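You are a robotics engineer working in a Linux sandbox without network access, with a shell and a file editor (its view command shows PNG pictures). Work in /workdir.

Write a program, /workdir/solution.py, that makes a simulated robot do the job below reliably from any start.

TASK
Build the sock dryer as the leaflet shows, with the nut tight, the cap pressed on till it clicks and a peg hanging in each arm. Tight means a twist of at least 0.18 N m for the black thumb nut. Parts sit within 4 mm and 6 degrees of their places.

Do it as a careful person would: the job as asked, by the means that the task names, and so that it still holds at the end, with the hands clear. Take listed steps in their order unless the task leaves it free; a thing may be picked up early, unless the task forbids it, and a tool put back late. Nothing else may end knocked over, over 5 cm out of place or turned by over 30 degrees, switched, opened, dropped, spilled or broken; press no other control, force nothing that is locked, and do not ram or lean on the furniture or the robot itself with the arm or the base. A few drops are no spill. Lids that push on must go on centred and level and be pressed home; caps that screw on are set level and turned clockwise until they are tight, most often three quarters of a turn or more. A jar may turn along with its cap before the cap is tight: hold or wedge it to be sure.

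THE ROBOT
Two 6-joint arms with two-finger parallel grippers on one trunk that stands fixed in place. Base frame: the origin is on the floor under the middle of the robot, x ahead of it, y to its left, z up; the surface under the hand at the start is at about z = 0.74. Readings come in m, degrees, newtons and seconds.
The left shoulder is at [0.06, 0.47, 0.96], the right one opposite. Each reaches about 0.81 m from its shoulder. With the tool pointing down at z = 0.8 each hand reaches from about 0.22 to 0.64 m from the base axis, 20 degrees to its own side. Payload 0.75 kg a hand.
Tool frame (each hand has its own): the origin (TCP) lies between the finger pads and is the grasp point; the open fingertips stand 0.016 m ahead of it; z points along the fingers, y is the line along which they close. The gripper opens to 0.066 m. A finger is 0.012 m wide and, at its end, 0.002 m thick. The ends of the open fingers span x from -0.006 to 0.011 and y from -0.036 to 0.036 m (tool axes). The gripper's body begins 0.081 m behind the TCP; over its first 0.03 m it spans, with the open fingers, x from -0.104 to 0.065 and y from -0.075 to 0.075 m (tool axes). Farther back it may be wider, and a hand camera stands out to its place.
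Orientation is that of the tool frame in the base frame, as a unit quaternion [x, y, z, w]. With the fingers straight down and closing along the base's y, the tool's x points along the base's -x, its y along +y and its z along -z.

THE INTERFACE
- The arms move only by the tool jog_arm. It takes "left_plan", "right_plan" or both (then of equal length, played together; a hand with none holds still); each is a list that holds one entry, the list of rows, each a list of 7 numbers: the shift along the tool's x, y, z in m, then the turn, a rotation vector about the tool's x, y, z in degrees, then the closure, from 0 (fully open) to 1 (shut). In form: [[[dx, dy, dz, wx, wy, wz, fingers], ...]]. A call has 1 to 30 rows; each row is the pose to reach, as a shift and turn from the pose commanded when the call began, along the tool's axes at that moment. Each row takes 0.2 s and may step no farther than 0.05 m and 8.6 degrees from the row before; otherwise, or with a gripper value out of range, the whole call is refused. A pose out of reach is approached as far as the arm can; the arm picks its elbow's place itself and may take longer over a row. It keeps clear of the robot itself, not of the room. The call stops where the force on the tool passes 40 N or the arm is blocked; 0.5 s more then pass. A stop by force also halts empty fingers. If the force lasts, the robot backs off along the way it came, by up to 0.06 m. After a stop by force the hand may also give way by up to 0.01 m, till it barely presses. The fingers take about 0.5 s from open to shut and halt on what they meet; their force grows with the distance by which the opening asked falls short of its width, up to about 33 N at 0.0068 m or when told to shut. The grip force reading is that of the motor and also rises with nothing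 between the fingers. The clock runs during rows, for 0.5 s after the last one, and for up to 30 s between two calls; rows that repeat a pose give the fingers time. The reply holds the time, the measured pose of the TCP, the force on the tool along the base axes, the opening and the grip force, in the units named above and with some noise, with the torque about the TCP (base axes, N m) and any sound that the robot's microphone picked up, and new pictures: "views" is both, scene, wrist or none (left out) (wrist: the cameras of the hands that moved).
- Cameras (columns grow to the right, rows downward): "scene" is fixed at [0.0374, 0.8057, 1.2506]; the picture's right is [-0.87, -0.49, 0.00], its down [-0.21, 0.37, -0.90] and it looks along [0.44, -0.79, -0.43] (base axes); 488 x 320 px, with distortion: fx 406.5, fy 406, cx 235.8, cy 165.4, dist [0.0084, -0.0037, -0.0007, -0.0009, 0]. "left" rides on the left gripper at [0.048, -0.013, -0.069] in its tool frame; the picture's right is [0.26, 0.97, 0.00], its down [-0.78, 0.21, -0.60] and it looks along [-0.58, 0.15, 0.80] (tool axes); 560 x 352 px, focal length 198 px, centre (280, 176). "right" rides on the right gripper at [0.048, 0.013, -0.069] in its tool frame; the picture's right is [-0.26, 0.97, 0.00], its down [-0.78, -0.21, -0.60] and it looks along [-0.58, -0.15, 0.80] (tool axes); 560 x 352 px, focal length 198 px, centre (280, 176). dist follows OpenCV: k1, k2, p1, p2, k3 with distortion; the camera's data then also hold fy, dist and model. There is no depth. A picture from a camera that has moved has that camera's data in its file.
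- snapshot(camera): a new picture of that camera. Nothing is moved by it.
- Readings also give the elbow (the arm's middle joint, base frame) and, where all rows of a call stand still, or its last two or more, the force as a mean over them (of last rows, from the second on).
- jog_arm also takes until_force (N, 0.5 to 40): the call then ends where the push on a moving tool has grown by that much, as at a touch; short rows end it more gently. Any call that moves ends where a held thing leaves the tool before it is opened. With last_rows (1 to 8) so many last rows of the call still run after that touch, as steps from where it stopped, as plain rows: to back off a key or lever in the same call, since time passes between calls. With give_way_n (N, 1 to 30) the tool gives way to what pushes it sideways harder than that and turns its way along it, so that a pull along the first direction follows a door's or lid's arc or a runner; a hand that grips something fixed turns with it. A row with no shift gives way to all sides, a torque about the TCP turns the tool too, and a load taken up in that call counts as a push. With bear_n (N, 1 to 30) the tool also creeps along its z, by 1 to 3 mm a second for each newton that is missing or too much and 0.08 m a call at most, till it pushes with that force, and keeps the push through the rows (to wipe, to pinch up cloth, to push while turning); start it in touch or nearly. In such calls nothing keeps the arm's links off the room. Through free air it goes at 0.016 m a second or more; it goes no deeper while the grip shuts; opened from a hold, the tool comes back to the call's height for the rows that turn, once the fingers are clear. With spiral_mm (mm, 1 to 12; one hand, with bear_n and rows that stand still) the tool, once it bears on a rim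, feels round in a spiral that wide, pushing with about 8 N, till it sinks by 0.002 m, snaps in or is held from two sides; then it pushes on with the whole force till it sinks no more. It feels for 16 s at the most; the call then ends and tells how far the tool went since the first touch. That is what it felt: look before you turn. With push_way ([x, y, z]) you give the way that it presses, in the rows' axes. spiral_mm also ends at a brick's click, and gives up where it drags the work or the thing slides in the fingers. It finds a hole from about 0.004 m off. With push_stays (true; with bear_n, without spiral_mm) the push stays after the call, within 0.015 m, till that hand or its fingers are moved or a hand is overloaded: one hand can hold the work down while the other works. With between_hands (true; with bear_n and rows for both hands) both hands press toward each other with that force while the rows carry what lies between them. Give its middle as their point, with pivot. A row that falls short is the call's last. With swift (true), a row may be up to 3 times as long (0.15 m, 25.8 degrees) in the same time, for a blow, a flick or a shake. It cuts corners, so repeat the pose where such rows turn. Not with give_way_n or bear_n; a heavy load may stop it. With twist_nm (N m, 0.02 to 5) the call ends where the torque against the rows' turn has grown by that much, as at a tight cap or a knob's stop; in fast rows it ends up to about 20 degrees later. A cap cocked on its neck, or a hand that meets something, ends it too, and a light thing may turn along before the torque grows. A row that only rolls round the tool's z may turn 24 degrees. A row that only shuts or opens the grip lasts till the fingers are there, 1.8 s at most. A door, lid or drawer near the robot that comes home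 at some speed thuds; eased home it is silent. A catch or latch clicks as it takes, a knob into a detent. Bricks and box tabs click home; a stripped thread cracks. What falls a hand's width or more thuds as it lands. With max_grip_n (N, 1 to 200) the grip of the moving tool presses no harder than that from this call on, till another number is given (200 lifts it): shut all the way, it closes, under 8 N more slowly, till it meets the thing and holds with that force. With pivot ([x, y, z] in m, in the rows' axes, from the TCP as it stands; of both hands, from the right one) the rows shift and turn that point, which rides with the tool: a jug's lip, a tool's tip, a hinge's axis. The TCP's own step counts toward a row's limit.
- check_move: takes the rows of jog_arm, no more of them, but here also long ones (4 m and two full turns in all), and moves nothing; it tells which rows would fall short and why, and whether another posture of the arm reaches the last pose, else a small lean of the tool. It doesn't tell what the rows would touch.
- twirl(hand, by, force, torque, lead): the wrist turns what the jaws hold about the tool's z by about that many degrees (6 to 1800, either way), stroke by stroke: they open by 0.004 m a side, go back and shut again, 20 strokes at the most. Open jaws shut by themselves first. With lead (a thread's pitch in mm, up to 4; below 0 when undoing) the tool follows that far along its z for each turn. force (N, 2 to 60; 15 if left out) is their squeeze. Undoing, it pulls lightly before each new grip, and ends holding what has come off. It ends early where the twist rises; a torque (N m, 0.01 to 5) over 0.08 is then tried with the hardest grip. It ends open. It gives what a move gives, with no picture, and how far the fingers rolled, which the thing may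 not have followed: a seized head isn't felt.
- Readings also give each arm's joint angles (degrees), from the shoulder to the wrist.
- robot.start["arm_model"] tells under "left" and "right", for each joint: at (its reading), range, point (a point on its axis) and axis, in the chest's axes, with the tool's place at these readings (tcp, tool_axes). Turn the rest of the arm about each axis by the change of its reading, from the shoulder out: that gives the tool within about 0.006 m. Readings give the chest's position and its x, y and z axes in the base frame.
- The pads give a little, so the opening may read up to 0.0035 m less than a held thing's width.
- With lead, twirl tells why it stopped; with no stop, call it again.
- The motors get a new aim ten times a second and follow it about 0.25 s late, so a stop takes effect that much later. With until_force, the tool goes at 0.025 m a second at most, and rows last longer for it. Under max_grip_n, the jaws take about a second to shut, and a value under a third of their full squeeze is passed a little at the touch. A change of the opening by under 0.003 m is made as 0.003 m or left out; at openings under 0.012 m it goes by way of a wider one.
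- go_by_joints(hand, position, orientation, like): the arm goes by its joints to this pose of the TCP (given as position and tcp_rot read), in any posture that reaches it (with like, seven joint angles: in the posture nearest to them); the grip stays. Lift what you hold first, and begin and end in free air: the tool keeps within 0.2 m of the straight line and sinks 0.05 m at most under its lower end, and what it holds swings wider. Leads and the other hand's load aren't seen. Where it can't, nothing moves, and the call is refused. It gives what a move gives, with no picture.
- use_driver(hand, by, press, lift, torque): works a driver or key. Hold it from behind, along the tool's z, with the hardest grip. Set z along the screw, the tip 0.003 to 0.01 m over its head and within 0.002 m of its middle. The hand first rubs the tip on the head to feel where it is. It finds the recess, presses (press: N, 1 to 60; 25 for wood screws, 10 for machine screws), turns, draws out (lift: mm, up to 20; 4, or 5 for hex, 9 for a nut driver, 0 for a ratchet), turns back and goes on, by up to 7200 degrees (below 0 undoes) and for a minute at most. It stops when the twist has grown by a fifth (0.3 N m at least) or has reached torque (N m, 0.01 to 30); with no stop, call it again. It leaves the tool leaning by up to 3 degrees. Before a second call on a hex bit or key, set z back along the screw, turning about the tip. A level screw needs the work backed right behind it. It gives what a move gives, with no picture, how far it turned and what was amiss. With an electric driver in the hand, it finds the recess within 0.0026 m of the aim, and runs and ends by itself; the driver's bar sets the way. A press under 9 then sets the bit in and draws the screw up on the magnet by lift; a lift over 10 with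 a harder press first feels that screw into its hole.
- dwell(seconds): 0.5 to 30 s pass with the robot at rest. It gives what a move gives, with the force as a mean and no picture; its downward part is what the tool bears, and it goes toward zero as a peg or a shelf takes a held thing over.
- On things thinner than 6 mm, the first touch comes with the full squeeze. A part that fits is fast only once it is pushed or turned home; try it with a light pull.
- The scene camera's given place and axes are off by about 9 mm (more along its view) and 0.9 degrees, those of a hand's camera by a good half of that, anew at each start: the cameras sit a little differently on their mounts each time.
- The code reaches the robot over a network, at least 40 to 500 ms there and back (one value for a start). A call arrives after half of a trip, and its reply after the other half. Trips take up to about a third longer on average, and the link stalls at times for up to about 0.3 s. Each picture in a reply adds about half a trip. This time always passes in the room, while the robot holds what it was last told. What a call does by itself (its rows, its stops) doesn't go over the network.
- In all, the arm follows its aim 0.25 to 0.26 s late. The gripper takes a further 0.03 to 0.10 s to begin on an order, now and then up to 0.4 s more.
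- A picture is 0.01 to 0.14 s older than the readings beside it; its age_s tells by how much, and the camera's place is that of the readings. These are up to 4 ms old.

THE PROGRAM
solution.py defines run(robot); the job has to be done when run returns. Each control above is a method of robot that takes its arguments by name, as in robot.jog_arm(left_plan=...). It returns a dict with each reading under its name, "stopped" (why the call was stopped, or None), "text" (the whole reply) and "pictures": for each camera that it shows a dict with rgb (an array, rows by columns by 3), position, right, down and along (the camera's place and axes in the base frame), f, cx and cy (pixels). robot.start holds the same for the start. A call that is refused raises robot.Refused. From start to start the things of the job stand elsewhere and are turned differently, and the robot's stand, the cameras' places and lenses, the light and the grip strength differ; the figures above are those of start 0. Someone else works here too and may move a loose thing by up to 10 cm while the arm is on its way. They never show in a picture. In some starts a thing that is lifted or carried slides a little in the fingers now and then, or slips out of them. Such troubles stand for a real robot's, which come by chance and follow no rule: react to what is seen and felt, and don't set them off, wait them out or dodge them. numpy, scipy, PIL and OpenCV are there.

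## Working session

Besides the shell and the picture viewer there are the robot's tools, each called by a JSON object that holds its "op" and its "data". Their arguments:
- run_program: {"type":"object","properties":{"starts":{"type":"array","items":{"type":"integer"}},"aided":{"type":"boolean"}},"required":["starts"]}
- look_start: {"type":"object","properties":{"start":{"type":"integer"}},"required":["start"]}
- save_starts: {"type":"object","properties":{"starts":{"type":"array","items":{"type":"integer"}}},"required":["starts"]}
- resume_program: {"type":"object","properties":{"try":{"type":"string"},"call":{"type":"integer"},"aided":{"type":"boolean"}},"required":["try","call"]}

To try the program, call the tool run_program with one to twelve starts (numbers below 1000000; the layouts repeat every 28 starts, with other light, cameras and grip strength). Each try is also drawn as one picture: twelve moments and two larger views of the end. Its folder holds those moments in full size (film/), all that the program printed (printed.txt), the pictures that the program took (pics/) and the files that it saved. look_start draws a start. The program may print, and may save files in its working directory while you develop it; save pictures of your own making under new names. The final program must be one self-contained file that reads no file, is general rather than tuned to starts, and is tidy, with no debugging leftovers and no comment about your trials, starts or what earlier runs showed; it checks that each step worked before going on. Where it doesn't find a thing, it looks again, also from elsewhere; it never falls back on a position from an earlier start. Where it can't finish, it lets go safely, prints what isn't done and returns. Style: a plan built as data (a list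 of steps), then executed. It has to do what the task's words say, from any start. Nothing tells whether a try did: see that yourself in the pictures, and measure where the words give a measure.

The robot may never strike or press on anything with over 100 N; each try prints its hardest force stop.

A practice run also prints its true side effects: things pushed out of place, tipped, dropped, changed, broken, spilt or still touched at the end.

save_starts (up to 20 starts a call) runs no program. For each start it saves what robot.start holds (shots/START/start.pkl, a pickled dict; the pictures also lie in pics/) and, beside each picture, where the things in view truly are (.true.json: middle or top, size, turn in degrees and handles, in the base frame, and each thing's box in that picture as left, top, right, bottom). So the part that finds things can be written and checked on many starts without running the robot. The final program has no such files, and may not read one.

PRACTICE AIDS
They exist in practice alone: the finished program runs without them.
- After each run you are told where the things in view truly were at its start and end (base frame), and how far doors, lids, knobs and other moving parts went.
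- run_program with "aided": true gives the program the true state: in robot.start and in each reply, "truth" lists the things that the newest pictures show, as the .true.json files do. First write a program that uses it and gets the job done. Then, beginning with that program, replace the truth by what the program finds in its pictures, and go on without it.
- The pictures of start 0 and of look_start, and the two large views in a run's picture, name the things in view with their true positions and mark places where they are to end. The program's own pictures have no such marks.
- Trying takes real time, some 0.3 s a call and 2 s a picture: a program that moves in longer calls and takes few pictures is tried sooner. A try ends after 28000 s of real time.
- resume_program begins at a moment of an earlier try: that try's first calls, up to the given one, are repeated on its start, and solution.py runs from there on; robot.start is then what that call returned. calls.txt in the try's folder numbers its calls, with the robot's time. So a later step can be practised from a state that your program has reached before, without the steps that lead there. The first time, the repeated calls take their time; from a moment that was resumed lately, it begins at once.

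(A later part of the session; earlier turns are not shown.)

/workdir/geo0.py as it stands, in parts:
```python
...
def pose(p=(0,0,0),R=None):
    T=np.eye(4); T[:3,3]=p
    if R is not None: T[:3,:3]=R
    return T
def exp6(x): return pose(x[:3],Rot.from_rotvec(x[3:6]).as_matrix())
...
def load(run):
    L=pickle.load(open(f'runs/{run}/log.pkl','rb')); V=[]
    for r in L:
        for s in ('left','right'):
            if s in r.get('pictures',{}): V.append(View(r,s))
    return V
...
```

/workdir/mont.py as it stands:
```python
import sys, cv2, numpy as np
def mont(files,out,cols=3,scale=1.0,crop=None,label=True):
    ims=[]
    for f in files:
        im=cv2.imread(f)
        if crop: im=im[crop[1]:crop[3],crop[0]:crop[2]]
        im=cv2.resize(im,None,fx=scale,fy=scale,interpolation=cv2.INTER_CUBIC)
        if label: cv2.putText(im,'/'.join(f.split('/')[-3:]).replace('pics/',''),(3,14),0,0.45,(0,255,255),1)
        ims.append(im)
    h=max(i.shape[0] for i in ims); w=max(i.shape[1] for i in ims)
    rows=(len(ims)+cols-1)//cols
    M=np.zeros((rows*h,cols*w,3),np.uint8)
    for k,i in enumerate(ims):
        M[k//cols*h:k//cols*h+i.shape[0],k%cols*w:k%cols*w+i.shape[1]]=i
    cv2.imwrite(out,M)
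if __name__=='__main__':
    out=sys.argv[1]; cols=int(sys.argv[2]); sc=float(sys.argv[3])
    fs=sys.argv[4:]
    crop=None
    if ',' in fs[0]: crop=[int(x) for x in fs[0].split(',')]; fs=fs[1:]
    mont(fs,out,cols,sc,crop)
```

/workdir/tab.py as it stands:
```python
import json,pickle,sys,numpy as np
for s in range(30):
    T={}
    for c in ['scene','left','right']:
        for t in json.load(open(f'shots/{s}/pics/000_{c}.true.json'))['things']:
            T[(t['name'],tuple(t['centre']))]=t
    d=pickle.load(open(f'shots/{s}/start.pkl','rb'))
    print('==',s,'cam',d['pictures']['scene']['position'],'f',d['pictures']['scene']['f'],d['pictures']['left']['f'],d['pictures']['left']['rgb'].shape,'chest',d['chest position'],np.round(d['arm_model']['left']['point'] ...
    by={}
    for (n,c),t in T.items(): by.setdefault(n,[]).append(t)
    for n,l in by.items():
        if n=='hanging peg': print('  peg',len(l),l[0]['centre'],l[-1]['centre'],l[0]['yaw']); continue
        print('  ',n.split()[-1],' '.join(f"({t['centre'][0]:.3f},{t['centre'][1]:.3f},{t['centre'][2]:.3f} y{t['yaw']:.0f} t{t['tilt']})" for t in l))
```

View /workdir/start0/pics/000_scene.png

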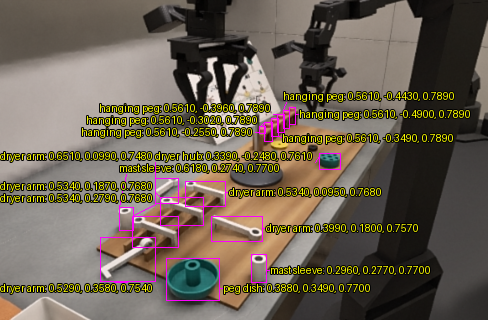

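```bash
cd /workdir; ls runs/008_start0/pics | grep png | tr '\n' ' '; cat runs/008_start0/printed.txt | cut -c1-220; ls v; python3 tab.py | cut -c1-330 | head -150
```

```text
000_left.png 000_right.png 000_scene.png 002_right.png 003_right.png 005_right.png 006_right.png 006_scene.png 007_right.png 007_scene.png 008_right.png 008_scene.png 010_right.png 010_scene.png 011_right.png 011_scene.png 012_right.png 012_scene.png 015_right.png right t 1.4 p [ 0.3814 -0.217   1.016 ] qerr [ 0.1   0.8  -0.39  0.3  -0.11  0.4 ] F [2.8, 2.4, 0.1] w 0.0659 None {}
right t 3.8 p [ 0.4457 -0.1189  0.9784] qerr [-0.12 -0.67 -0.01  0.13  0.08  0.17] F [0.6, 0.8, 0.1] w 0.0659 None {}
right t 5.2 p [ 0.4837 -0.0823  0.9258] qerr [-0.13 -0.46  0.5   0.15  0.16 -0.01] F [-1.8, -2.1, -0.5] w 0.0659 None {}
right t 7.5 p [ 0.4868 -0.0847  0.9259] qerr [-0.53 -0.36  0.4   0.15  0.16 -0.01] F [-3.8, -5.6, 1.9] w 0.0133 None {}
right t 8.9 p [ 0.4861 -0.0872  0.9261] qerr [-0.63  0.18  1.15  0.25 -0.34  0.31] F [-0.1, -0.9, -8.2] w 0.0133 None {}
right t 10.4 p [ 0.483  -0.0896  0.9274] qerr [-0.63  0.78  1.59  0.34  0.23  0.12] F [-3.4, -5.2, -11.5] w 0.0126 None {}
right t 11.9 p [ 0.4759 -0.0848  0.93  ] qerr [0.17 1.21 1.91 0.53 0.38 0.43] F [-3.9, -3.2, -17.3] w 0.0118 None {}
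right t 13.3 p [ 0.483  -0.0775  0.932 ] qerr [ 0.17 -0.56 -0.4   0.55  0.66  0.09] F [-6.0, -5.4, 9.6] w 0.0118 None {}
right t 14.7 p [ 0.4779 -0.0825  0.9296] qerr [-0.43 -0.31 -0.25  0.31  0.26  0.06] F [-2.2, -4.9, 7.8] w 0.0118 None {}
right t 16.2 p [ 0.476  -0.088   0.9277] qerr [-1.46  0.08 -0.5   0.3  -0.01  0.07] F [5.2, 0.1, 5.4] w 0.0118 None {}
right t 17.7 p [ 0.472  -0.0894  0.9287] qerr [-1.91  0.23 -0.74  0.01 -0.73 -0.17] F [9.4, 4.2, 3.9] w 0.0118 None {}
right t 19.0 p [ 0.4802 -0.0815  0.9304] qerr [ 0.07 -1.16  0.9   0.25  0.36  0.19] F [-10.5, -8.3, 4.9] w 0.0118 None {}
right t 21.9 p [ 0.4801 -0.0814  0.9303] qerr [ 0.07 -1.16  0.9   0.35  0.36  0.29] F [1.0, 0.8, -0.2] w 0.0659 None {}
right t 23.5 p [ 0.4345 -0.128   0.9695] qerr [ 0.16  0.76 -0.04 -0.07 -0.12  0.5 ] F [2.0, 2.9, -0.4] w 0.0659 None {}
a.png
b.png
== 0 cam [0.0374 0.8057 1.2506] f 406.5 197.7 (352, 560, 3) chest [-0.0001, -0.0, 0.9599] [0.06 0.47 0.  ]
   dish (0.388,0.349,0.770 y-117 t0)
   sleeve (0.296,0.277,0.770 y25 t0) (0.618,0.274,0.770 y-71 t0)
   hub (0.339,-0.248,0.761 y121 t0)
   arm (0.529,0.358,0.754 y-111 t88) (0.534,0.279,0.768 y0 t0) (0.399,0.180,0.757 y-171 t10) (0.534,0.187,0.768 y0 t0) (0.651,0.099,0.748 y-77 t10) (0.534,0.095,0.768 y0 t0)
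  peg 6 [0.561, -0.255, 0.789] [0.561, -0.49, 0.789] -90.0
== 1 cam [3.0000e-04 8.1010e-01 1.1874e+00] f 442.0 197.7 (352, 560, 3) chest [0.0001, 0.0001, 0.9599] [0.06 0.47 0.  ]
   dish (0.341,0.311,0.770 y-112 t0)
   sleeve (0.429,0.174,0.770 y94 t0) (0.333,0.166,0.770 y-164 t0)
   hub (0.404,-0.242,0.761 y124 t0)
   arm (0.520,0.356,0.752 y97 t15) (0.534,0.279,0.768 y0 t0) (0.534,0.233,0.768 y0 t0) (0.534,0.187,0.768 y0 t0) (0.656,0.090,0.748 y-82 t10) (0.534,0.095,0.768 y0 t0)
  peg 6 [0.561, -0.255, 0.789] [0.561, -0.49, 0.789] -90.0
== 2 cam [-0.351   0.4251  1.3294] f 415.5 197.7 (352, 560, 3) chest [-0.0001, -0.0, 0.96] [0.06 0.47 0.  ]
   dish (0.303,0.344,0.770 y-128 t0)
   sleeve (0.424,0.193,0.770 y121 t0) (0.657,0.164,0.752 y-98 t90)
   hub (0.506,-0.338,0.761 y176 t0)
   arm (0.525,0.365,0.752 y82 t15) (0.534,0.279,0.768 y0 t0) (0.534,0.233,0.768 y0 t0) (0.436,0.328,0.754 y96 t13) (0.534,0.141,0.768 y0 t0) (0.534,0.095,0.768 y0 t0)
  peg 6 [0.561, -0.255, 0.789] [0.561, -0.49, 0.789] -90.0
== 3 cam [-0.4509  0.8125  1.3294] f 442.0 197.7 (352, 560, 3) chest [-0.0, 0.0001, 0.9599] [0.06 0.47 0.  ]
   dish (0.441,0.383,0.770 y44 t0)
   sleeve (0.496,0.261,0.770 y65 t0) (0.710,0.349,0.752 y-100 t90)
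   hub (0.500,-0.218,0.761 y47 t0)
   arm (0.574,0.427,0.752 y-151 t5) (0.584,0.329,0.768 y0 t0) (0.584,0.283,0.768 y0 t0) (0.374,0.219,0.757 y-61 t10) (0.584,0.191,0.768 y0 t0) (0.584,0.145,0.768 y0 t0)
  peg 6 [0.611, -0.205, 0.789] [0.611, -0.44, 0.789] -90.0
== 4 cam [-0.3992  0.502   1.1651] f 442.0 197.7 (352, 560, 3) chest [0.0001, -0.0001, 0.96] [0.06 0.47 0.  ]
   dish (0.338,0.260,0.770 y-111 t0)
   sleeve (0.433,0.247,0.770 y-167 t0) (0.675,0.093,0.761 y-171 t0)
   hub (0.396,-0.250,0.761 y31 t0)
   arm (0.490,0.363,0.754 y-30 t90) (0.534,0.279,0.768 y0 t0) (0.534,0.233,0.768 y0 t0) (0.534,0.187,0.768 y0 t0) (0.659,0.194,0.748 y109 t10) (0.534,0.095,0.768 y0 t0)
  peg 6 [0.561, -0.255, 0.789] [0.561, -0.49, 0.789] -90.0
== 5 cam [-0.418   0.9142  1.3714] f 442.0 197.7 (352, 560, 3) chest [0.0002, -0.0, 0.9601] [0.06 0.47 0.  ]
   dish (0.394,0.371,0.770 y174 t0)
   sleeve (0.322,0.279,0.770 y1 t0) (0.619,0.346,0.770 y-87 t0)
   hub (0.436,-0.207,0.761 y159 t0)
   arm (0.534,0.375,0.768 y0 t0) (0.534,0.329,0.768 y0 t0) (0.534,0.283,0.768 y0 t0) (0.534,0.237,0.768 y0 t0) (0.534,0.191,0.768 y0 t0) (0.645,0.210,0.748 y-101 t10)
  peg 6 [0.561, -0.205, 0.789] [0.561, -0.44, 0.789] -90.0
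== 6 cam [0.2985 0.9129 1.1063] f 442.0 197.7 (352, 560, 3) chest [0.0001, 0.0, 0.9599] [0.06 0.47 0.  ]
   dish (0.390,0.245,0.770 y90 t0)
   sleeve (0.303,0.184,0.770 y73 t0) (0.318,0.116,0.770 y-72 t0)
   hub (0.343,-0.249,0.761 y178 t0)
   arm (0.538,0.372,0.752 y-26 t5) (0.534,0.279,0.768 y0 t0) (0.534,0.233,0.768 y0 t0) (0.534,0.187,0.768 y0 t0) (0.653,0.100,0.752 y146 t5) (0.534,0.095,0.768 y0 t0)
  peg 4 [0.561, -0.255, 0.789] [0.561, -0.396, 0.789] -90.0
   disc (0.476,-0.387,0.753 y-156 t0)
   nut (0.608,-0.303,0.757 y127 t0)
== 7 cam [ 0.1495 -0.2488  1.8612] f 398.7 197.7 (352, 560, 3) chest [-0.0, -0.0, 0.9599] [0.06 0.47 0.  ]
   dish (0.324,0.323,0.770 y152 t0)
   sleeve (0.297,0.474,0.761 y63 t0) (0.610,0.297,0.761 y2 t0)
   hub (0.443,-0.241,0.761 y-107 t0)
   arm (0.484,0.425,0.768 y0 t0) (0.456,0.497,0.749 y1 t90) (0.484,0.333,0.768 y0 t0) (0.484,0.287,0.768 y0 t0) (0.484,0.241,0.768 y0 t0) (0.594,0.206,0.749 y-82 t90)
  peg 6 [0.511, -0.155, 0.789] [0.511, -0.39, 0.789] -90.0
== 8 cam [-0.3379  0.448   1.3403] f 428.5 197.7 (352, 560, 3) chest [-0.0, -0.0003, 0.9601] [0.06 0.47 0.  ]
   dish (0.340,0.186,0.770 y92 t0)
   sleeve (0.294,0.286,0.770 y-39 t0) (0.338,0.093,0.770 y129 t0)
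   hub (0.459,-0.253,0.761 y-50 t0)
   arm (0.545,0.371,0.752 y51 t15) (0.463,0.354,0.752 y91 t15) (0.534,0.233,0.768 y0 t0) (0.534,0.187,0.768 y0 t0) (0.640,0.089,0.748 y-90 t10) (0.534,0.095,0.768 y0 t0)
  peg 6 [0.561, -0.255, 0.789] [0.561, -0.49, 0.789] -90.0
== 9 cam [-0.0372  0.8154  1.2179] f 442.0 197.7 (352, 560, 3) chest [-0.0, -0.0001, 0.9602] [0.06 0.47 0.  ]
   dish (0.368,0.379,0.767 y-178 t9)
   sleeve (0.384,0.198,0.770 y-60 t0) (0.355,0.133,0.770 y179 t0)
   hub (0.362,-0.362,0.761 y-94 t0)
   arm (0.448,0.350,0.752 y-86 t5) (0.534,0.279,0.768 y0 t0) (0.383,0.251,0.757 y-171 t10) (0.534,0.187,0.768 y0 t0) (0.652,0.177,0.748 y106 t10) (0.534,0.095,0.768 y0 t0)
  peg 6 [0.561, -0.255, 0.789] [0.561, -0.49, 0.789] -90.0
== 10 cam [0.1395 0.9771 1.1861] f 408.8 197.7 (352, 560, 3) chest [-0.0001, 0.0001, 0.9601] [0.06 0.47 0.  ]
   dish (0.421,0.380,0.770 y-90 t0)
   sleeve (0.471,0.271,0.770 y51 t0) (0.691,0.250,0.761 y-9 t0)
   hub (0.527,-0.225,0.761 y-92 t0)
   arm (0.513,0.469,0.752 y79 t15) (0.584,0.379,0.768 y0 t0) (0.584,0.333,0.768 y0 t0) (0.410,0.487,0.754 y163 t110) (0.584,0.241,0.768 y0 t0) (0.584,0.195,0.768 y0 t0)
  peg 6 [0.611, -0.155, 0.789] [0.611, -0.39, 0.789] -90.0
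== 11 cam [0.1997 0.8385 1.2173] f 402.1 197.7 (352, 560, 3) chest [0.0001, -0.0001, 0.9599] [0.06 0.47 0.  ]
   dish (0.308,0.167,0.770 y-59 t0)
   sleeve (0.502,0.348,0.752 y-177 t90) (0.371,0.055,0.770 y-90 t0)
   hub (0.325,-0.301,0.761 y118 t0)
   arm (0.432,0.304,0.752 y-25 t5) (0.534,0.229,0.768 y0 t0) (0.534,0.183,0.768 y0 t0) (0.436,0.148,0.757 y73 t10) (0.534,0.091,0.768 y0 t0) (0.639,0.044,0.748 y-82 t10)
  peg 5 [0.561, -0.305, 0.789] [0.561, -0.54, 0.789] -90.0
   disc (0.479,-0.378,0.753 y-30 t0)
== 12 cam [-0.0671  1.1718  1.315 ] f 442.0 197.7 (352, 560, 3) chest [0.0001, -0.0002, 0.9601] [0.06 0.47 0.  ]
   dish (0.352,0.297,0.770 y8 t0)
   sleeve (0.428,0.489,0.752 y175 t90) (0.350,0.203,0.770 y-127 t0)
   hub (0.421,-0.148,0.761 y-12 t0)
   arm (0.534,0.425,0.768 y0 t0) (0.375,0.449,0.752 y114 t15) (0.534,0.333,0.768 y0 t0) (0.534,0.287,0.768 y0 t0) (0.658,0.247,0.748 y77 t10) (0.534,0.195,0.768 y0 t0)
  peg 6 [0.561, -0.155, 0.789] [0.561, -0.39, 0.789] -90.0
== 13 cam [0.1482 0.9519 1.0949] f 442.0 197.7 (352, 560, 3) chest [0.0001, -0.0001, 0.9601] [0.06 0.47 0.  ]
   dish (0.356,0.408,0.770 y60 t0)
   sleeve (0.471,0.378,0.770 y-29 t0) (0.463,0.262,0.770 y82 t0)
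   hub (0.359,-0.239,0.761 y45 t0)
   arm (0.504,0.463,0.752 y103 t15) (0.584,0.379,0.768 y0 t0) (0.584,0.333,0.768 y0 t0) (0.584,0.287,0.768 y0 t0) (0.573,0.205,0.768 y126 t0) (0.695,0.276,0.749 y96 t90)
  peg 5 [0.611, -0.202, 0.789] [0.611, -0.39, 0.789] -90.0
   disc (0.476,-0.241,0.753 y-84 t0)
== 14 cam [0.0565 0.8649 1.1032] f 442.0 197.7 (352, 560, 3) chest [-0.0001, 0.0001, 0.9601] [0.06 0.47 0.  ]
   dish (0.306,0.282,0.770 y102 t0)
   sleeve (0.405,0.242,0.770 y-58 t0) (0.441,0.164,0.770 y38 t0)
   hub (0.468,-0.277,0.761 y-129 t0)
   arm (0.475,0.367,0.752 y-14 t5) (0.534,0.279,0.768 y0 t0) (0.534,0.233,0.768 y0 t0) (0.534,0.187,0.768 y0 t0) (0.643,0.088,0.748 y-85 t10) (0.546,0.104,0.768 y154 t0)
  peg 6 [0.561, -0.255, 0.789] [0.561, -0.49, 0.789] -90.0
== 15 cam [0.2968 1.1888 1.4544] f 442.0 197.7 (352, 560, 3) chest [-0.0002, -0.0001, 0.9598] [0.06 0.47 0.  ]
   dish (0.304,0.303,0.770 y-43 t0)
   sleeve (0.431,0.171,0.770 y-135 t0) (0.332,0.137,0.770 y-176 t0)
   hub (0.421,-0.269,0.761 y-171 t0)
   arm (0.498,0.380,0.749 y-16 t90) (0.534,0.279,0.768 y0 t0) (0.534,0.233,0.768 y0 t0) (0.534,0.187,0.768 y0 t0) (0.657,0.159,0.748 y-116 t10) (0.534,0.095,0.768 y0 t0)
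  peg 6 [0.561, -0.255, 0.789] [0.561, -0.49, 0.789] -90.0
== 16 cam [0.5023 0.9622 1.2953] f 383.5 197.7 (352, 560, 3) chest [0.0001, 0.0001, 0.9599] [0.06 0.47 0.  ]
   dish (0.386,0.422,0.768 y124 t11)
   sleeve (0.557,0.448,0.752 y-179 t90) (0.359,0.176,0.770 y-135 t0)
   hub (0.463,-0.196,0.761 y100 t0)
   arm (0.534,0.375,0.768 y0 t0) (0.397,0.257,0.757 y146 t10) (0.534,0.283,0.768 y0 t0) (0.534,0.237,0.768 y0 t0) (0.534,0.191,0.768 y0 t0) (0.534,0.145,0.768 y0 t0)
  peg 6 [0.561, -0.205, 0.789] [0.561, -0.44, 0.789] -90.0
== 17 cam [-0.1252  0.4675  1.4958] f 386.4 197.7 (352, 560, 3) chest [-0.0001, 0.0001, 0.9599] [0.06 0.47 0.  ]
   dish (0.464,0.208,0.770 y-79 t0)
   sleeve (0.433,0.354,0.770 y-78 t0) (0.385,0.124,0.770 y81 t0)
   hub (0.518,-0.241,0.761 y156 t0)
   arm (0.584,0.325,0.768 y0 t0) (0.380,0.364,0.752 y-81 t5) (0.584,0.233,0.768 y0 t0) (0.584,0.187,0.768 y0 t0) (0.584,0.141,0.768 y0 t0) (0.697,0.135,0.748 y82 t10)
  peg 5 [0.611, -0.255, 0.789] [0.611, -0.443, 0.789] -90.0
   disc (0.436,-0.285,0.753 y-93 t0)
== 18 cam [0.1935 0.8896 1.0894] f 429.4 197.7 (352, 560, 3) chest [0.0001, 0.0001, 0.96] [0.06 0.47 0.  ]
   dish (0.371,0.280,0.770 y-90 t0)
   sleeve (0.350,0.200,0.770 y-154 t0) (0.667,0.099,0.761 y34 t0)
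   hub (0.380,-0.296,0.761 y138 t0)
   arm (0.432,0.373,0.749 y-164 t90) (0.534,0.279,0.768 y0 t0) (0.534,0.233,0.768 y0 t0) (0.534,0.187,0.768 y0 t0) (0.534,0.141,0.768 y0 t0) (0.643,0.254,0.748 y94 t10)
  peg 4 [0.561, -0.255, 0.789] [0.561, -0.49, 0.789] -90.0
   disc (0.340,-0.386,0.753 y-152 t0)
   nut (0.457,-0.347,0.757 y-100 t0)
== 19 cam [0.1108 0.8285 1.1563] f 412.6 197.7 (352, 560, 3) chest [0.0001, -0.0001, 0.9601] [0.06 0.47 0.  ]
   dish (0.370,0.333,0.770 y-60 t0)
   sleeve (0.320,0.170,0.770 y114 t0) (0.371,0.105,0.770 y-90 t0)
   hub (0.437,-0.244,0.761 y-171 t0)
   arm (0.517,0.397,0.756 y-11 t180) (0.534,0.279,0.768 y0 t0) (0.534,0.233,0.768 y0 t0) (0.534,0.187,0.768 y0 t0) (0.635,0.277,0.749 y105 t90) (0.656,0.156,0.749 y123 t90)
  peg 5 [0.561, -0.302, 0.789] [0.561, -0.49, 0.789] -90.0
   disc (0.501,-0.373,0.753 y98 t0)
== 20 cam [-0.6233  1.1539  1.6413] f 442.0 197.7 (352, 560, 3) chest [-0.0001, -0.0001, 0.9599] [0.06 0.47 0.  ]
   dish (0.391,0.316,0.769 y-133 t12)
   sleeve (0.323,0.218,0.770 y-73 t0) (0.662,0.125,0.752 y81 t90)
   hub (0.422,-0.352,0.761 y-17 t0)
   arm (0.548,0.327,0.748 y12 t10) (0.534,0.229,0.768 y0 t0) (0.367,0.126,0.757 y119 t10) (0.519,0.172,0.768 y11 t0) (0.534,0.091,0.768 y0 t0) (0.534,0.045,0.768 y0 t0)
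  peg 6 [0.561, -0.305, 0.789] [0.561, -0.54, 0.789] -90.0
== 21 cam [0.2416 0.9596 1.0957] f 420.0 197.7 (352, 560, 3) chest [-0.0001, 0.0001, 0.9599] [0.06 0.47 0.  ]
   dish (0.371,0.330,0.770 y-90 t0)
   sleeve (0.404,0.248,0.770 y-107 t0) (0.370,0.142,0.770 y-13 t0)
   hub (0.319,-0.297,0.761 y105 t0)
   arm (0.412,0.433,0.749 y-11 t90) (0.534,0.329,0.768 y0 t0) (0.534,0.283,0.768 y0 t0) (0.494,0.233,0.768 y1 t3) (0.660,0.242,0.748 y-74 t10) (0.534,0.145,0.768 y0 t0)
  peg 6 [0.561, -0.205, 0.789] [0.561, -0.44, 0.789] -90.0
== 22 cam [-0.1192  0.7831  1.1928] f 442.0 197.7 (352, 560, 3) chest [-0.0001, 0.0001, 0.9599] [0.06 0.47 0.  ]
   dish (0.440,0.404,0.770 y-91 t0)
   sleeve (0.376,0.280,0.770 y124 t0) (0.702,0.212,0.761 y-70 t0)
   hub (0.513,-0.167,0.761 y133 t0)
   arm (0.604,0.455,0.757 y-7 t11) (0.584,0.379,0.768 y0 t0) (0.461,0.476,0.748 y0 t10) (0.584,0.287,0.768 y0 t0) (0.580,0.197,0.758 y98 t90) (0.713,0.357,0.756 y-72 t180)
  peg 6 [0.611, -0.155, 0.789] [0.611, -0.39, 0.789] -90.0
== 23 cam [-0.6605  1.1822  1.4651] f 442.0 197.7 (352, 560, 3) chest [-0.0, 0.0, 0.9598] [0.06 0.47 0.  ]
   dish (0.434,0.259,0.770 y-80 t0)
   sleeve (0.547,0.349,0.752 y-2 t90) (0.459,0.113,0.770 y103 t0)
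   hub (0.494,-0.299,0.761 y-90 t0)
```

View /workdir/runs/008_start0/film.png

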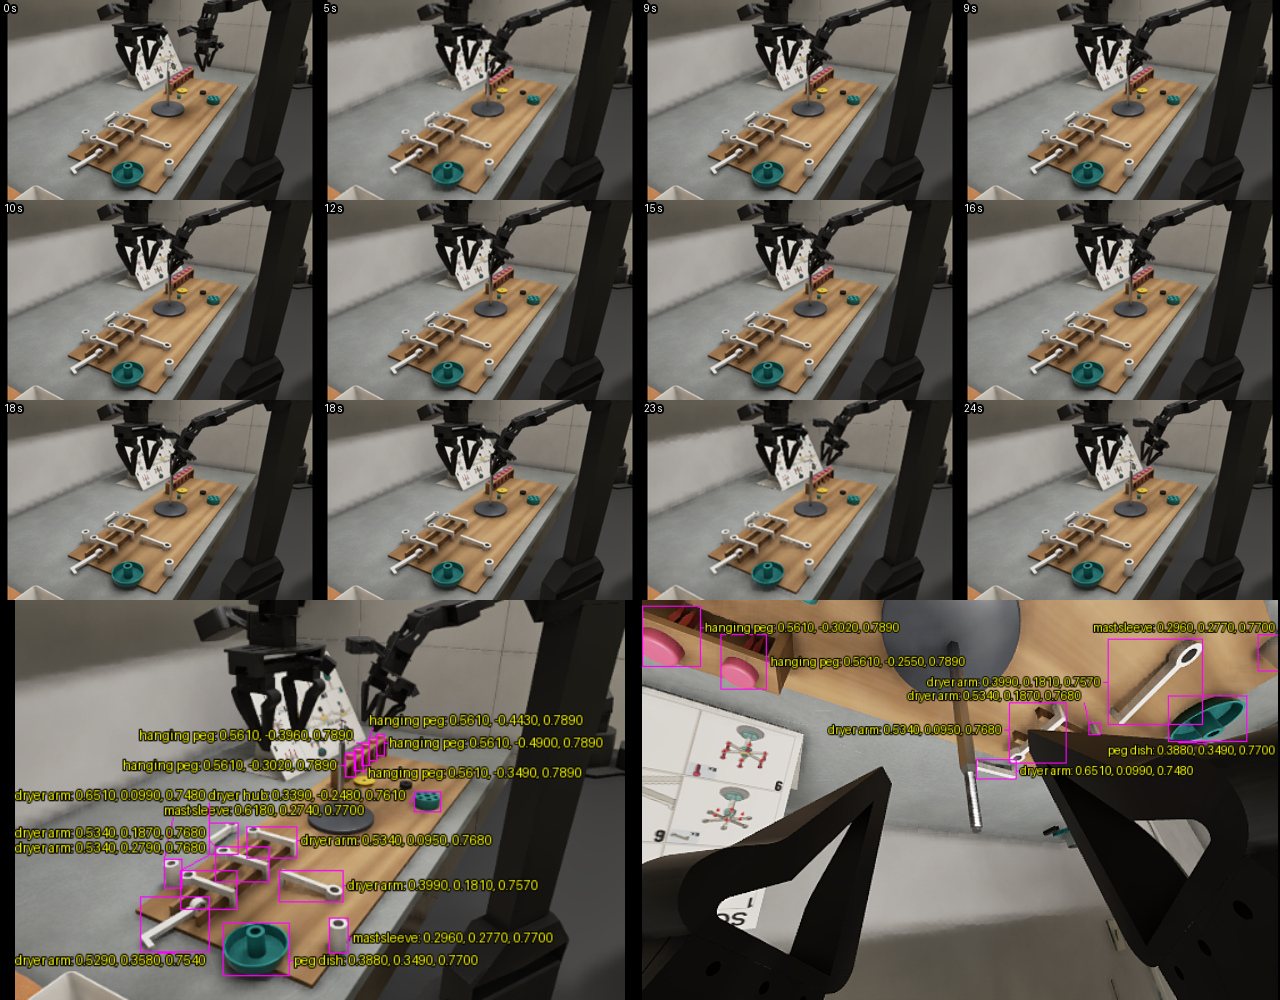

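```bash
cd /workdir; ls runs/007_start0/pics | grep png | tr '\n' ' '; cat ex4.py; python3 mont.py v/a.png 3 1.0 $(ls runs/007_start0/pics/0{18,19,20,21,22,23,24,25,26,27,28,29}_left.png 2>/dev/null); cat shots/3/pics/000_left.true.json | head -c 900
```

```text
000_left.png 000_right.png 000_scene.png 003_left.png 004_left.png 006_left.png 007_left.png 008_left.png 010_right.png 011_right.png 012_right.png 014_right.png 015_right.png 018_left.png 019_left.png 021_left.png 022_right.png 024_left.png 025_right.png 027_left.png 029_left.png 073_right.png def sync(h,p,R):
    r=h.robot.go_by_joints(hand=h.side,position=[float(x) for x in p],orientation=[float(x) for x in Rot.from_matrix(R).as_quat()])
    h.cq=ik(np.array(p),R,h.side); h.take(r); LOG.append(dict(r,side=h.side,cq=h.cq.copy(),path=h.cq[None])); print('sync',r['time_s'],np.degrees(h.q-h.cq).round(2))
def run(robot):
    Rr=Hand(robot,'right'); L=Hand(robot,'left')
    LOG.append(robot.start)
    sync(L,[0.45,0.3,1.0],Ry(-20)@DOWN); sync(Rr,[0.40,-0.3,1.0],Ry(-20)@DOWN)
    for h in (L,Rr):
        for g in (0,.25,.5,.75,1):
            h.g=g; h.goq(h.cq,hold=4,views='wrist')
    # the hands look at each other
    Rr.g=0;L.g=0
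    Rr.go([0.36,-0.1,1.05],DOWN)
    for p,R in [([0.36,0.05,1.07],Rz(-90)@Ry(-65)@DOWN),([0.25,0.03,1.1],Rz(-50)@Ry(-60)@DOWN)]:
        L.go(p,R,views='wrist',hold=2)
    L.go([0.36,0.08,1.07],Rz(-90)@Ry(-65)@DOWN,views='wrist',hold=2)
    Rr.go([0.36,-0.1,1.05],Rz(90)@DOWN,views='wrist',hold=2); L.goq(L.cq,views='wrist')
    Rr.go([0.36,-0.1,1.05],Rz(-90)@DOWN,views='wrist',hold=2); L.goq(L.cq,views='wrist')
    Rr.go([0.36,-0.1,1.05],Rz(-90)@DOWN,g=1,hold=4); L.goq(L.cq,views='wrist')
    L.go([0.40,0.3,1.0],DOWN); Rr.go([0.38,-0.22,1.0],DOWN,g=0)
    # friction
    for p,R in [([0.40,-0.25,0.9],Rz(30)@DOWN),([0.52,-0.05,1.02],Rz(42)@Ry(-45)@DOWN)]:
        Rr.go([0.38,-0.22,1.02],DOWN); Rr.go(p,R); q0=Rr.cq.copy()
        for a in [.4,.8,1.2,1.6,3,2.6,2.2,1.8,1.4,1,0,-2,-1,0]:
            Rr.goq(q0+np.radians(a)*np.array([1,-1,-1,1,-1,1]),hold=1)
    # base
    Rr.go([0.38,-0.22,1.02],DOWN)
    R=Rz(42)@Ry(-58)@DOWN; m=np.array([0.485,-0.08,0.84])
    Rr.go(m-R[:,2]*0.07,R,views='wrist',hold=2); Rr.go(m,R,views='wrist',hold=2)
    Rr.g=1; Rr.goq(Rr.cq,hold=5,views='wrist')
    for dz in (0.01,0.02,0.03): Rr.go(m+[0,0,dz],R,hold=3,views='both')
    Rr.go(m,R,hold=2); Rr.g=0; Rr.goq(Rr.cq,hold=4); Rr.go(m-R[:,2]*0.07,R,views='wrist',hold=2)
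    save()
{"time_s": 0.0, "things": [{"name": "peg dish", "centre": [0.441, 0.383, 0.77], "size": [0.09, 0.09, 0.042], "yaw": 44.0, "tilt": 0, "foot_top_z": [0.749, 0.791], "box": [303, 82, 354, 133]}, {"name": "mast sleeve", "centre": [0.496, 0.261, 0.77], "size": [0.026, 0.026, 0.042], "yaw": 65.0, "tilt": 0, "foot_top_z": [0.749, 0.791], "box": [251, 118, 267, 139]}, {"name": "mast sleeve", "centre": [0.71, 0.349, 0.752], "size": [0.026, 0.026, 0.042], "yaw": -100.0, "tilt": 90, "foot_top_z": [0.735, 0.769], "box": [278, 196, 292, 214]}, {"name": "dryer hub", "centre": [0.5, -0.218, 0.761], "size": [0.058, 0.058, 0.024], "yaw": 47.0, "tilt": 0, "foot_top_z": [0.749, 0.773], "box": [0, 75, 20, 107]}, {"name": "dryer arm", "centre": [0.574, 0.427, 0.752], "size": [0.11, 0.026, 0.032], "yaw": -151.0, "tilt": 5, "foot_top_z": [0.731, 0.773], "box": [319, 147, 337, 190]}, {"name": "hanging peg", "ce
```

View /workdir/v/a.png

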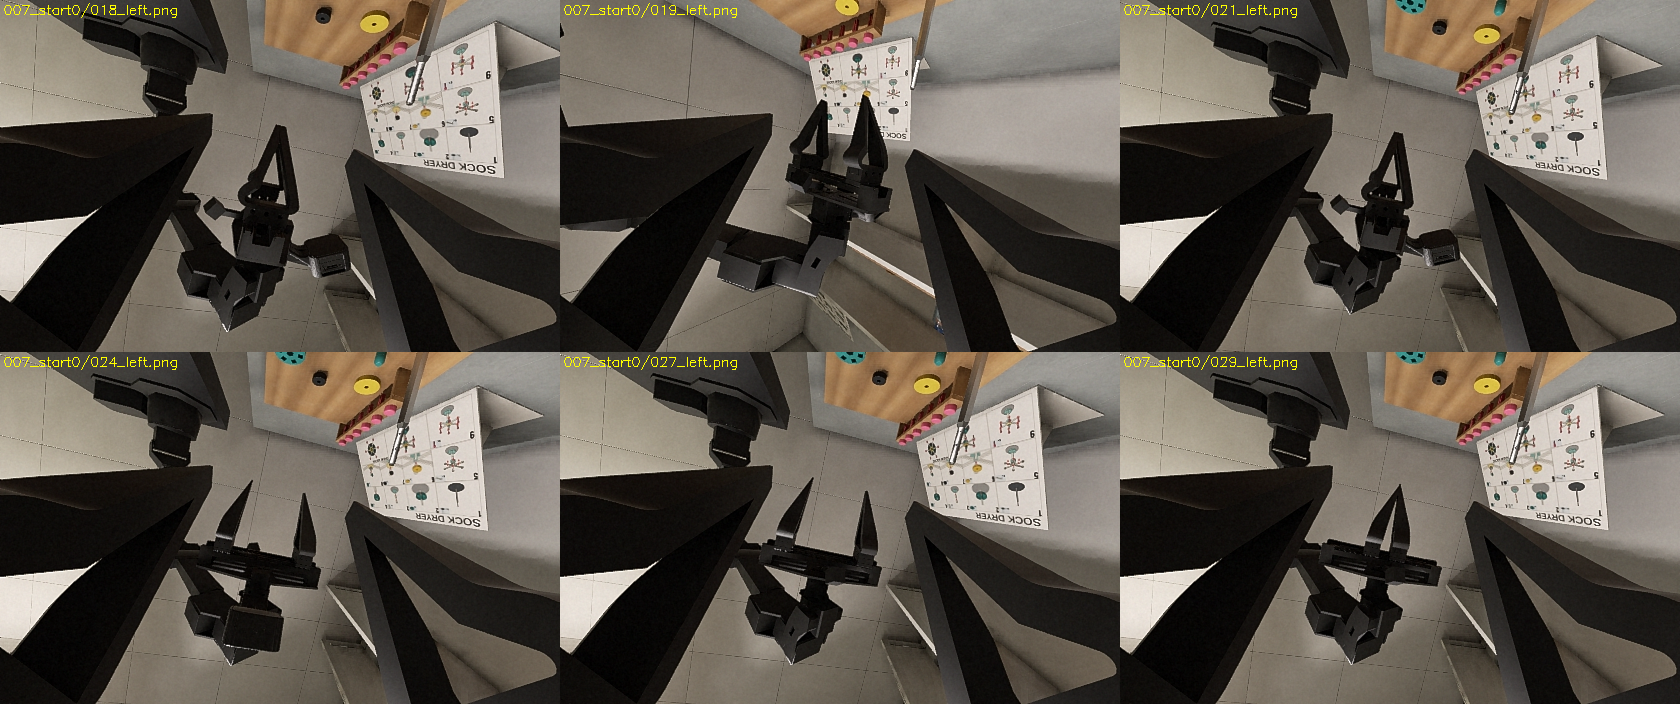

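```bash
cd /workdir; python3 - <<'E'
import cv2,numpy as np
ims=[]
for f in ['003_left','006_left','007_left','008_left','010_right','015_right']:
    im=cv2.imread(f'runs/007_start0/pics/{f}.png'); im=(255*(im/255.)**0.55).astype(np.uint8)
    im=cv2.resize(im,None,fx=1.5,fy=1.5,interpolation=cv2.INTER_CUBIC); ims.append(im)
cv2.imwrite('v/a.png',np.vstack([np.hstack(ims[i:i+2]) for i in (0,2,4)]))
E
cat runs/007_start0/printed.txt | cut -c1-200 | sed -n 1,14p
```

```text
sync 1.4 [-0.14  0.31 -0.11 -0.02  0.59  0.05]
sync 2.9 [ 0.06  1.32 -0.01  0.07  0.35  0.09]
left t 4.5 p [0.4487 0.3002 0.9969] qerr [-0.14  0.31  0.09  0.08  0.39  0.05] F [0.6, 0.1, 1.3] w 0.0659 None {}
left t 6.4 p [0.4486 0.3002 0.9965] qerr [-0.14  0.31  0.09  0.08  0.39  0.05] F [1.0, -0.3, 1.0] w 0.05 None {}
left t 8.2 p [0.4485 0.3002 0.9963] qerr [-0.14  0.31  0.19  0.08  0.29  0.05] F [0.4, -0.5, 1.0] w 0.0329 None {}
left t 10.1 p [0.4484 0.3003 0.996 ] qerr [-0.14  0.41  0.19  0.08  0.29  0.05] F [0.7, 0.2, 0.1] w 0.017 None {}
left t 11.9 p [0.4485 0.3003 0.9955] qerr [-0.14  0.41  0.19  0.08  0.29  0.05] F [0.5, 0.3, 0.0] w 0.0 None {}
right t 13.6 p [ 0.3987 -0.3004  0.991 ] qerr [0.06 1.02 0.29 0.07 0.25 0.09] F [0.7, 1.5, -0.5] w 0.0659 None {}
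right t 15.5 p [ 0.3987 -0.3004  0.9911] qerr [0.06 1.02 0.29 0.07 0.15 0.09] F [2.1, 1.4, -0.2] w 0.05 None {}
right t 17.3 p [ 0.3986 -0.3005  0.9912] qerr [0.06 1.02 0.29 0.07 0.15 0.09] F [0.9, 0.4, 0.0] w 0.0329 None {}
right t 19.2 p [ 0.3986 -0.3005  0.9913] qerr [0.06 1.02 0.29 0.07 0.15 0.09] F [0.1, 1.3, 0.0] w 0.0159 None {}
right t 21.1 p [ 0.3986 -0.3005  0.9914] qerr [0.06 0.92 0.29 0.07 0.15 0.09] F [0.8, 0.7, -0.3] w 0.0 None {}
right t 22.9 p [ 0.3588 -0.1013  1.042 ] qerr [ 0.14  0.14  1.31 -0.2  -0.55 -0.26] F [-2.8, -3.0, -1.3] w 0.0659 None {}
left t 27.5 p [0.3588 0.0523 1.0632] qerr [ 0.03  0.05  0.69  0.6   0.02 -0.37] F [-0.7, 0.5, -0.3] w 0.0659 None {}
```

View /workdir/v/a.png

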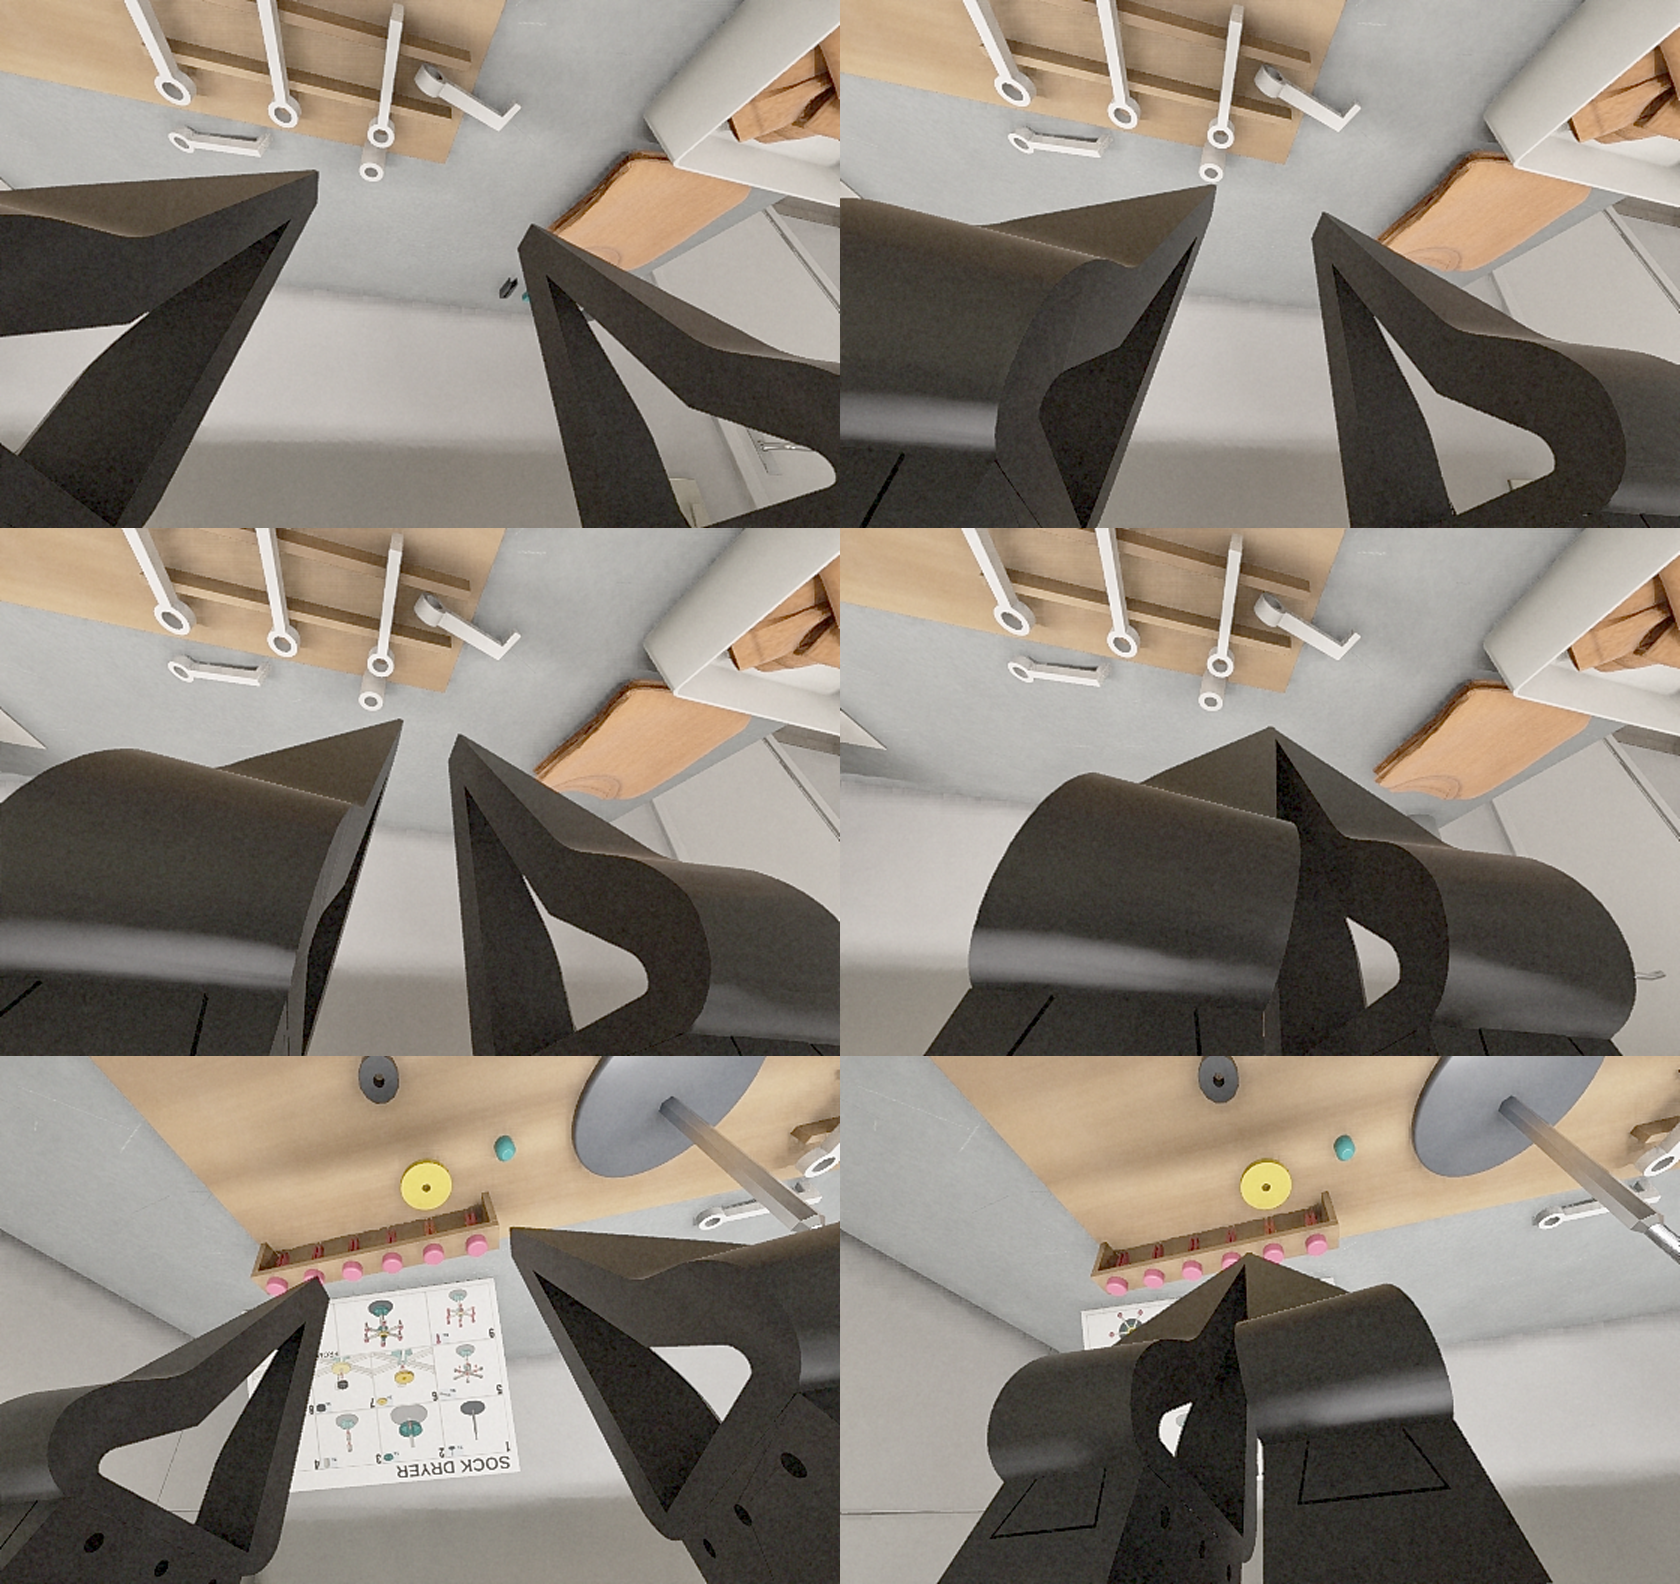

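```bash
cd /workdir; cat > t7.py <<'E'
from geo0 import *
from scipy.optimize import least_squares
L=pickle.load(open('runs/007_start0/log.pkl','rb'))
r=L[3]; c=r['pictures']['left']
# nominal mount, averaged
for side in ('left','right'):
    Ms=[]
    for s in range(30):
        r=pickle.load(open(f'shots/{s}/start.pkl','rb')); c=r['pictures'][side]
        T=pose(r[side+'_position'],Rot.from_quat(r[side+'_tcp_rot']).as_matrix()); C=pose(c['position'],np.c_[c['right'],c['down'],c['along']])
        Ms.append(np.linalg.inv(T)@C)
    print(side,np.mean(Ms,0),np.std(Ms,0).max())
    if side=='left': M=np.mean(Ms,0); M[:3,:3]=Rot.from_matrix(M[:3,:3]).as_matrix(); print(Rot.from_matrix(M[:3,:3]).as_euler('ZYZ',degrees=True),Rot.from_matrix(M[:3,:3]).as_rotvec())
print(c.keys())
obs={'tipP':[(1,.0659,533,224),(1,.0329,484,211),(1,.017,459,206),(-1,.0659,318,172),(-1,.0329,376,185),(-1,.017,403,192)],
'tipM':[(1,.0659,519,253),(1,.0329,471,240),(1,.017,449,235),(-1,.0659,317,203),(-1,.0329,373,214)],
'apex':[(1,.0659,548,277),(1,.0329,488,263),(1,.017,463,257),(-1,.0659,290,220),(-1,.0329,357,237)],
'junc':[(1,.0659,722,347),(1,.0329,615,330),(1,.017,566,318),(-1,.0659,140,237),(-1,.0329,295,267)],
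'kink':[(1,.0659,690,407),(1,.0329,597,393),(1,.017,551,386),(-1,.0329,281,344)]}
def proj(C,P):
    X=(np.array(P)-C[:3,3])@C[:3,:3]; return X[:2]/X[2]*197.7+[280,176]
def res(x):
    C=M@exp6(x[:6]); out=list(x[:3]/.005)+list(x[3:6]/.01)
    for i,(k,l) in enumerate(obs.items()):
        p=x[6+3*i:9+3*i]
        for s,w,u,v in l: out+=list(proj(C,(p[0],s*(w/2+p[1]),p[2]))-((np.array([u,v])+.5)/1.5-.5))
    out+=[(x[8]-.016)/1e-4,(x[11]-.016)/1e-4]+list(x[10::3]/.001)
    return out
s=least_squares(res,np.r_[np.zeros(6),[.005,0,0.01]*5]); x=s.x; C=M@exp6(x[:6]); print(C[:3,3],np.degrees(x[3:6]),np.abs(s.fun).max()); print(x[6:].reshape(-1,3))
def back(u,v,y):
    d=C[:3,:3]@np.r_[((np.array([u,v])+.5)/1.5-.5-[280,176])/197.7,1]; return C[:3,3]+d*(y-C[1,3])/d[1]
for u,v in [(615,330),(660,338),(720,355),(760,385),(783,430),(786,470),(775,500),(715,465),(618,514),(502,527),(485,380)]: print(u,v,back(u,v,.01645))
for u,v in [(582,527),(550,390)]: print(u,v,back(u,v,.033))
E
python3 t7.py; python3 - <<'E'
import cv2,numpy as np
ims=[]
for f,b in [('021',(180,110,360,350)),('027',(180,110,360,350)),('029',(180,110,360,350)),('024',(180,110,360,350))]:
    im=cv2.imread(f'/workdir/runs/007_start0/pics/{f}_left.png')[b[1]:b[3],b[0]:b[2]]; im=(255*(im/255.)**0.55).astype(np.uint8)
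    ims.append(cv2.resize(im,None,fx=2.5,fy=2.5,interpolation=cv2.INTER_CUBIC))
cv2.imwrite('/workdir/v/a.png',np.hstack(ims))
E
```

```text
left [[ 0.2562 -0.7757 -0.5767  0.0477]
 [ 0.9666  0.2058  0.1526 -0.0127]
 [ 0.0003 -0.5966  0.8026 -0.069 ]
 [ 0.      0.      0.      1.    ]] 0.0012218397261886651
[165.1778  36.6237 -90.0269] [-0.5435 -0.4186  1.264 ]
right [[-0.2564 -0.7757 -0.5766  0.0478]
 [ 0.9666 -0.2059 -0.1529  0.0126]
 [-0.0001 -0.5965  0.8026 -0.0679]
 [ 0.      0.      0.      1.    ]] 0.0011444045506222875
dict_keys(['position', 'right', 'down', 'along', 'f', 'cx', 'cy', 'age_s', 'rgb'])
[ 0.0477 -0.0127 -0.0662] [ 0.033  -0.1142  0.3361] 5.235968963846609
[[ 0.0129  0.0001  0.016 ]
 [ 0.0027 -0.      0.016 ]
 [ 0.0064  0.0014 -0.002 ]
 [ 0.0246  0.0044 -0.0393]
 [ 0.0154  0.0052 -0.0432]]
615 330 [ 0.0272  0.0164 -0.0427]
660 338 [ 0.0309  0.0164 -0.0468]
720 355 [ 0.034   0.0164 -0.051 ]
760 385 [ 0.0346  0.0164 -0.054 ]
783 430 [ 0.0335  0.0164 -0.0567]
786 470 [ 0.0319  0.0164 -0.0585]
775 500 [ 0.03    0.0164 -0.0597]
715 465 [ 0.0278  0.0164 -0.0569]
618 514 [ 0.0156  0.0164 -0.0571]
502 527 [-0.0109  0.0165 -0.0527]
485 380 [-0.0069  0.0164 -0.0284]
582 527 [-0.0125  0.033  -0.0515]
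550 390 [-0.0075  0.033  -0.0281]
```

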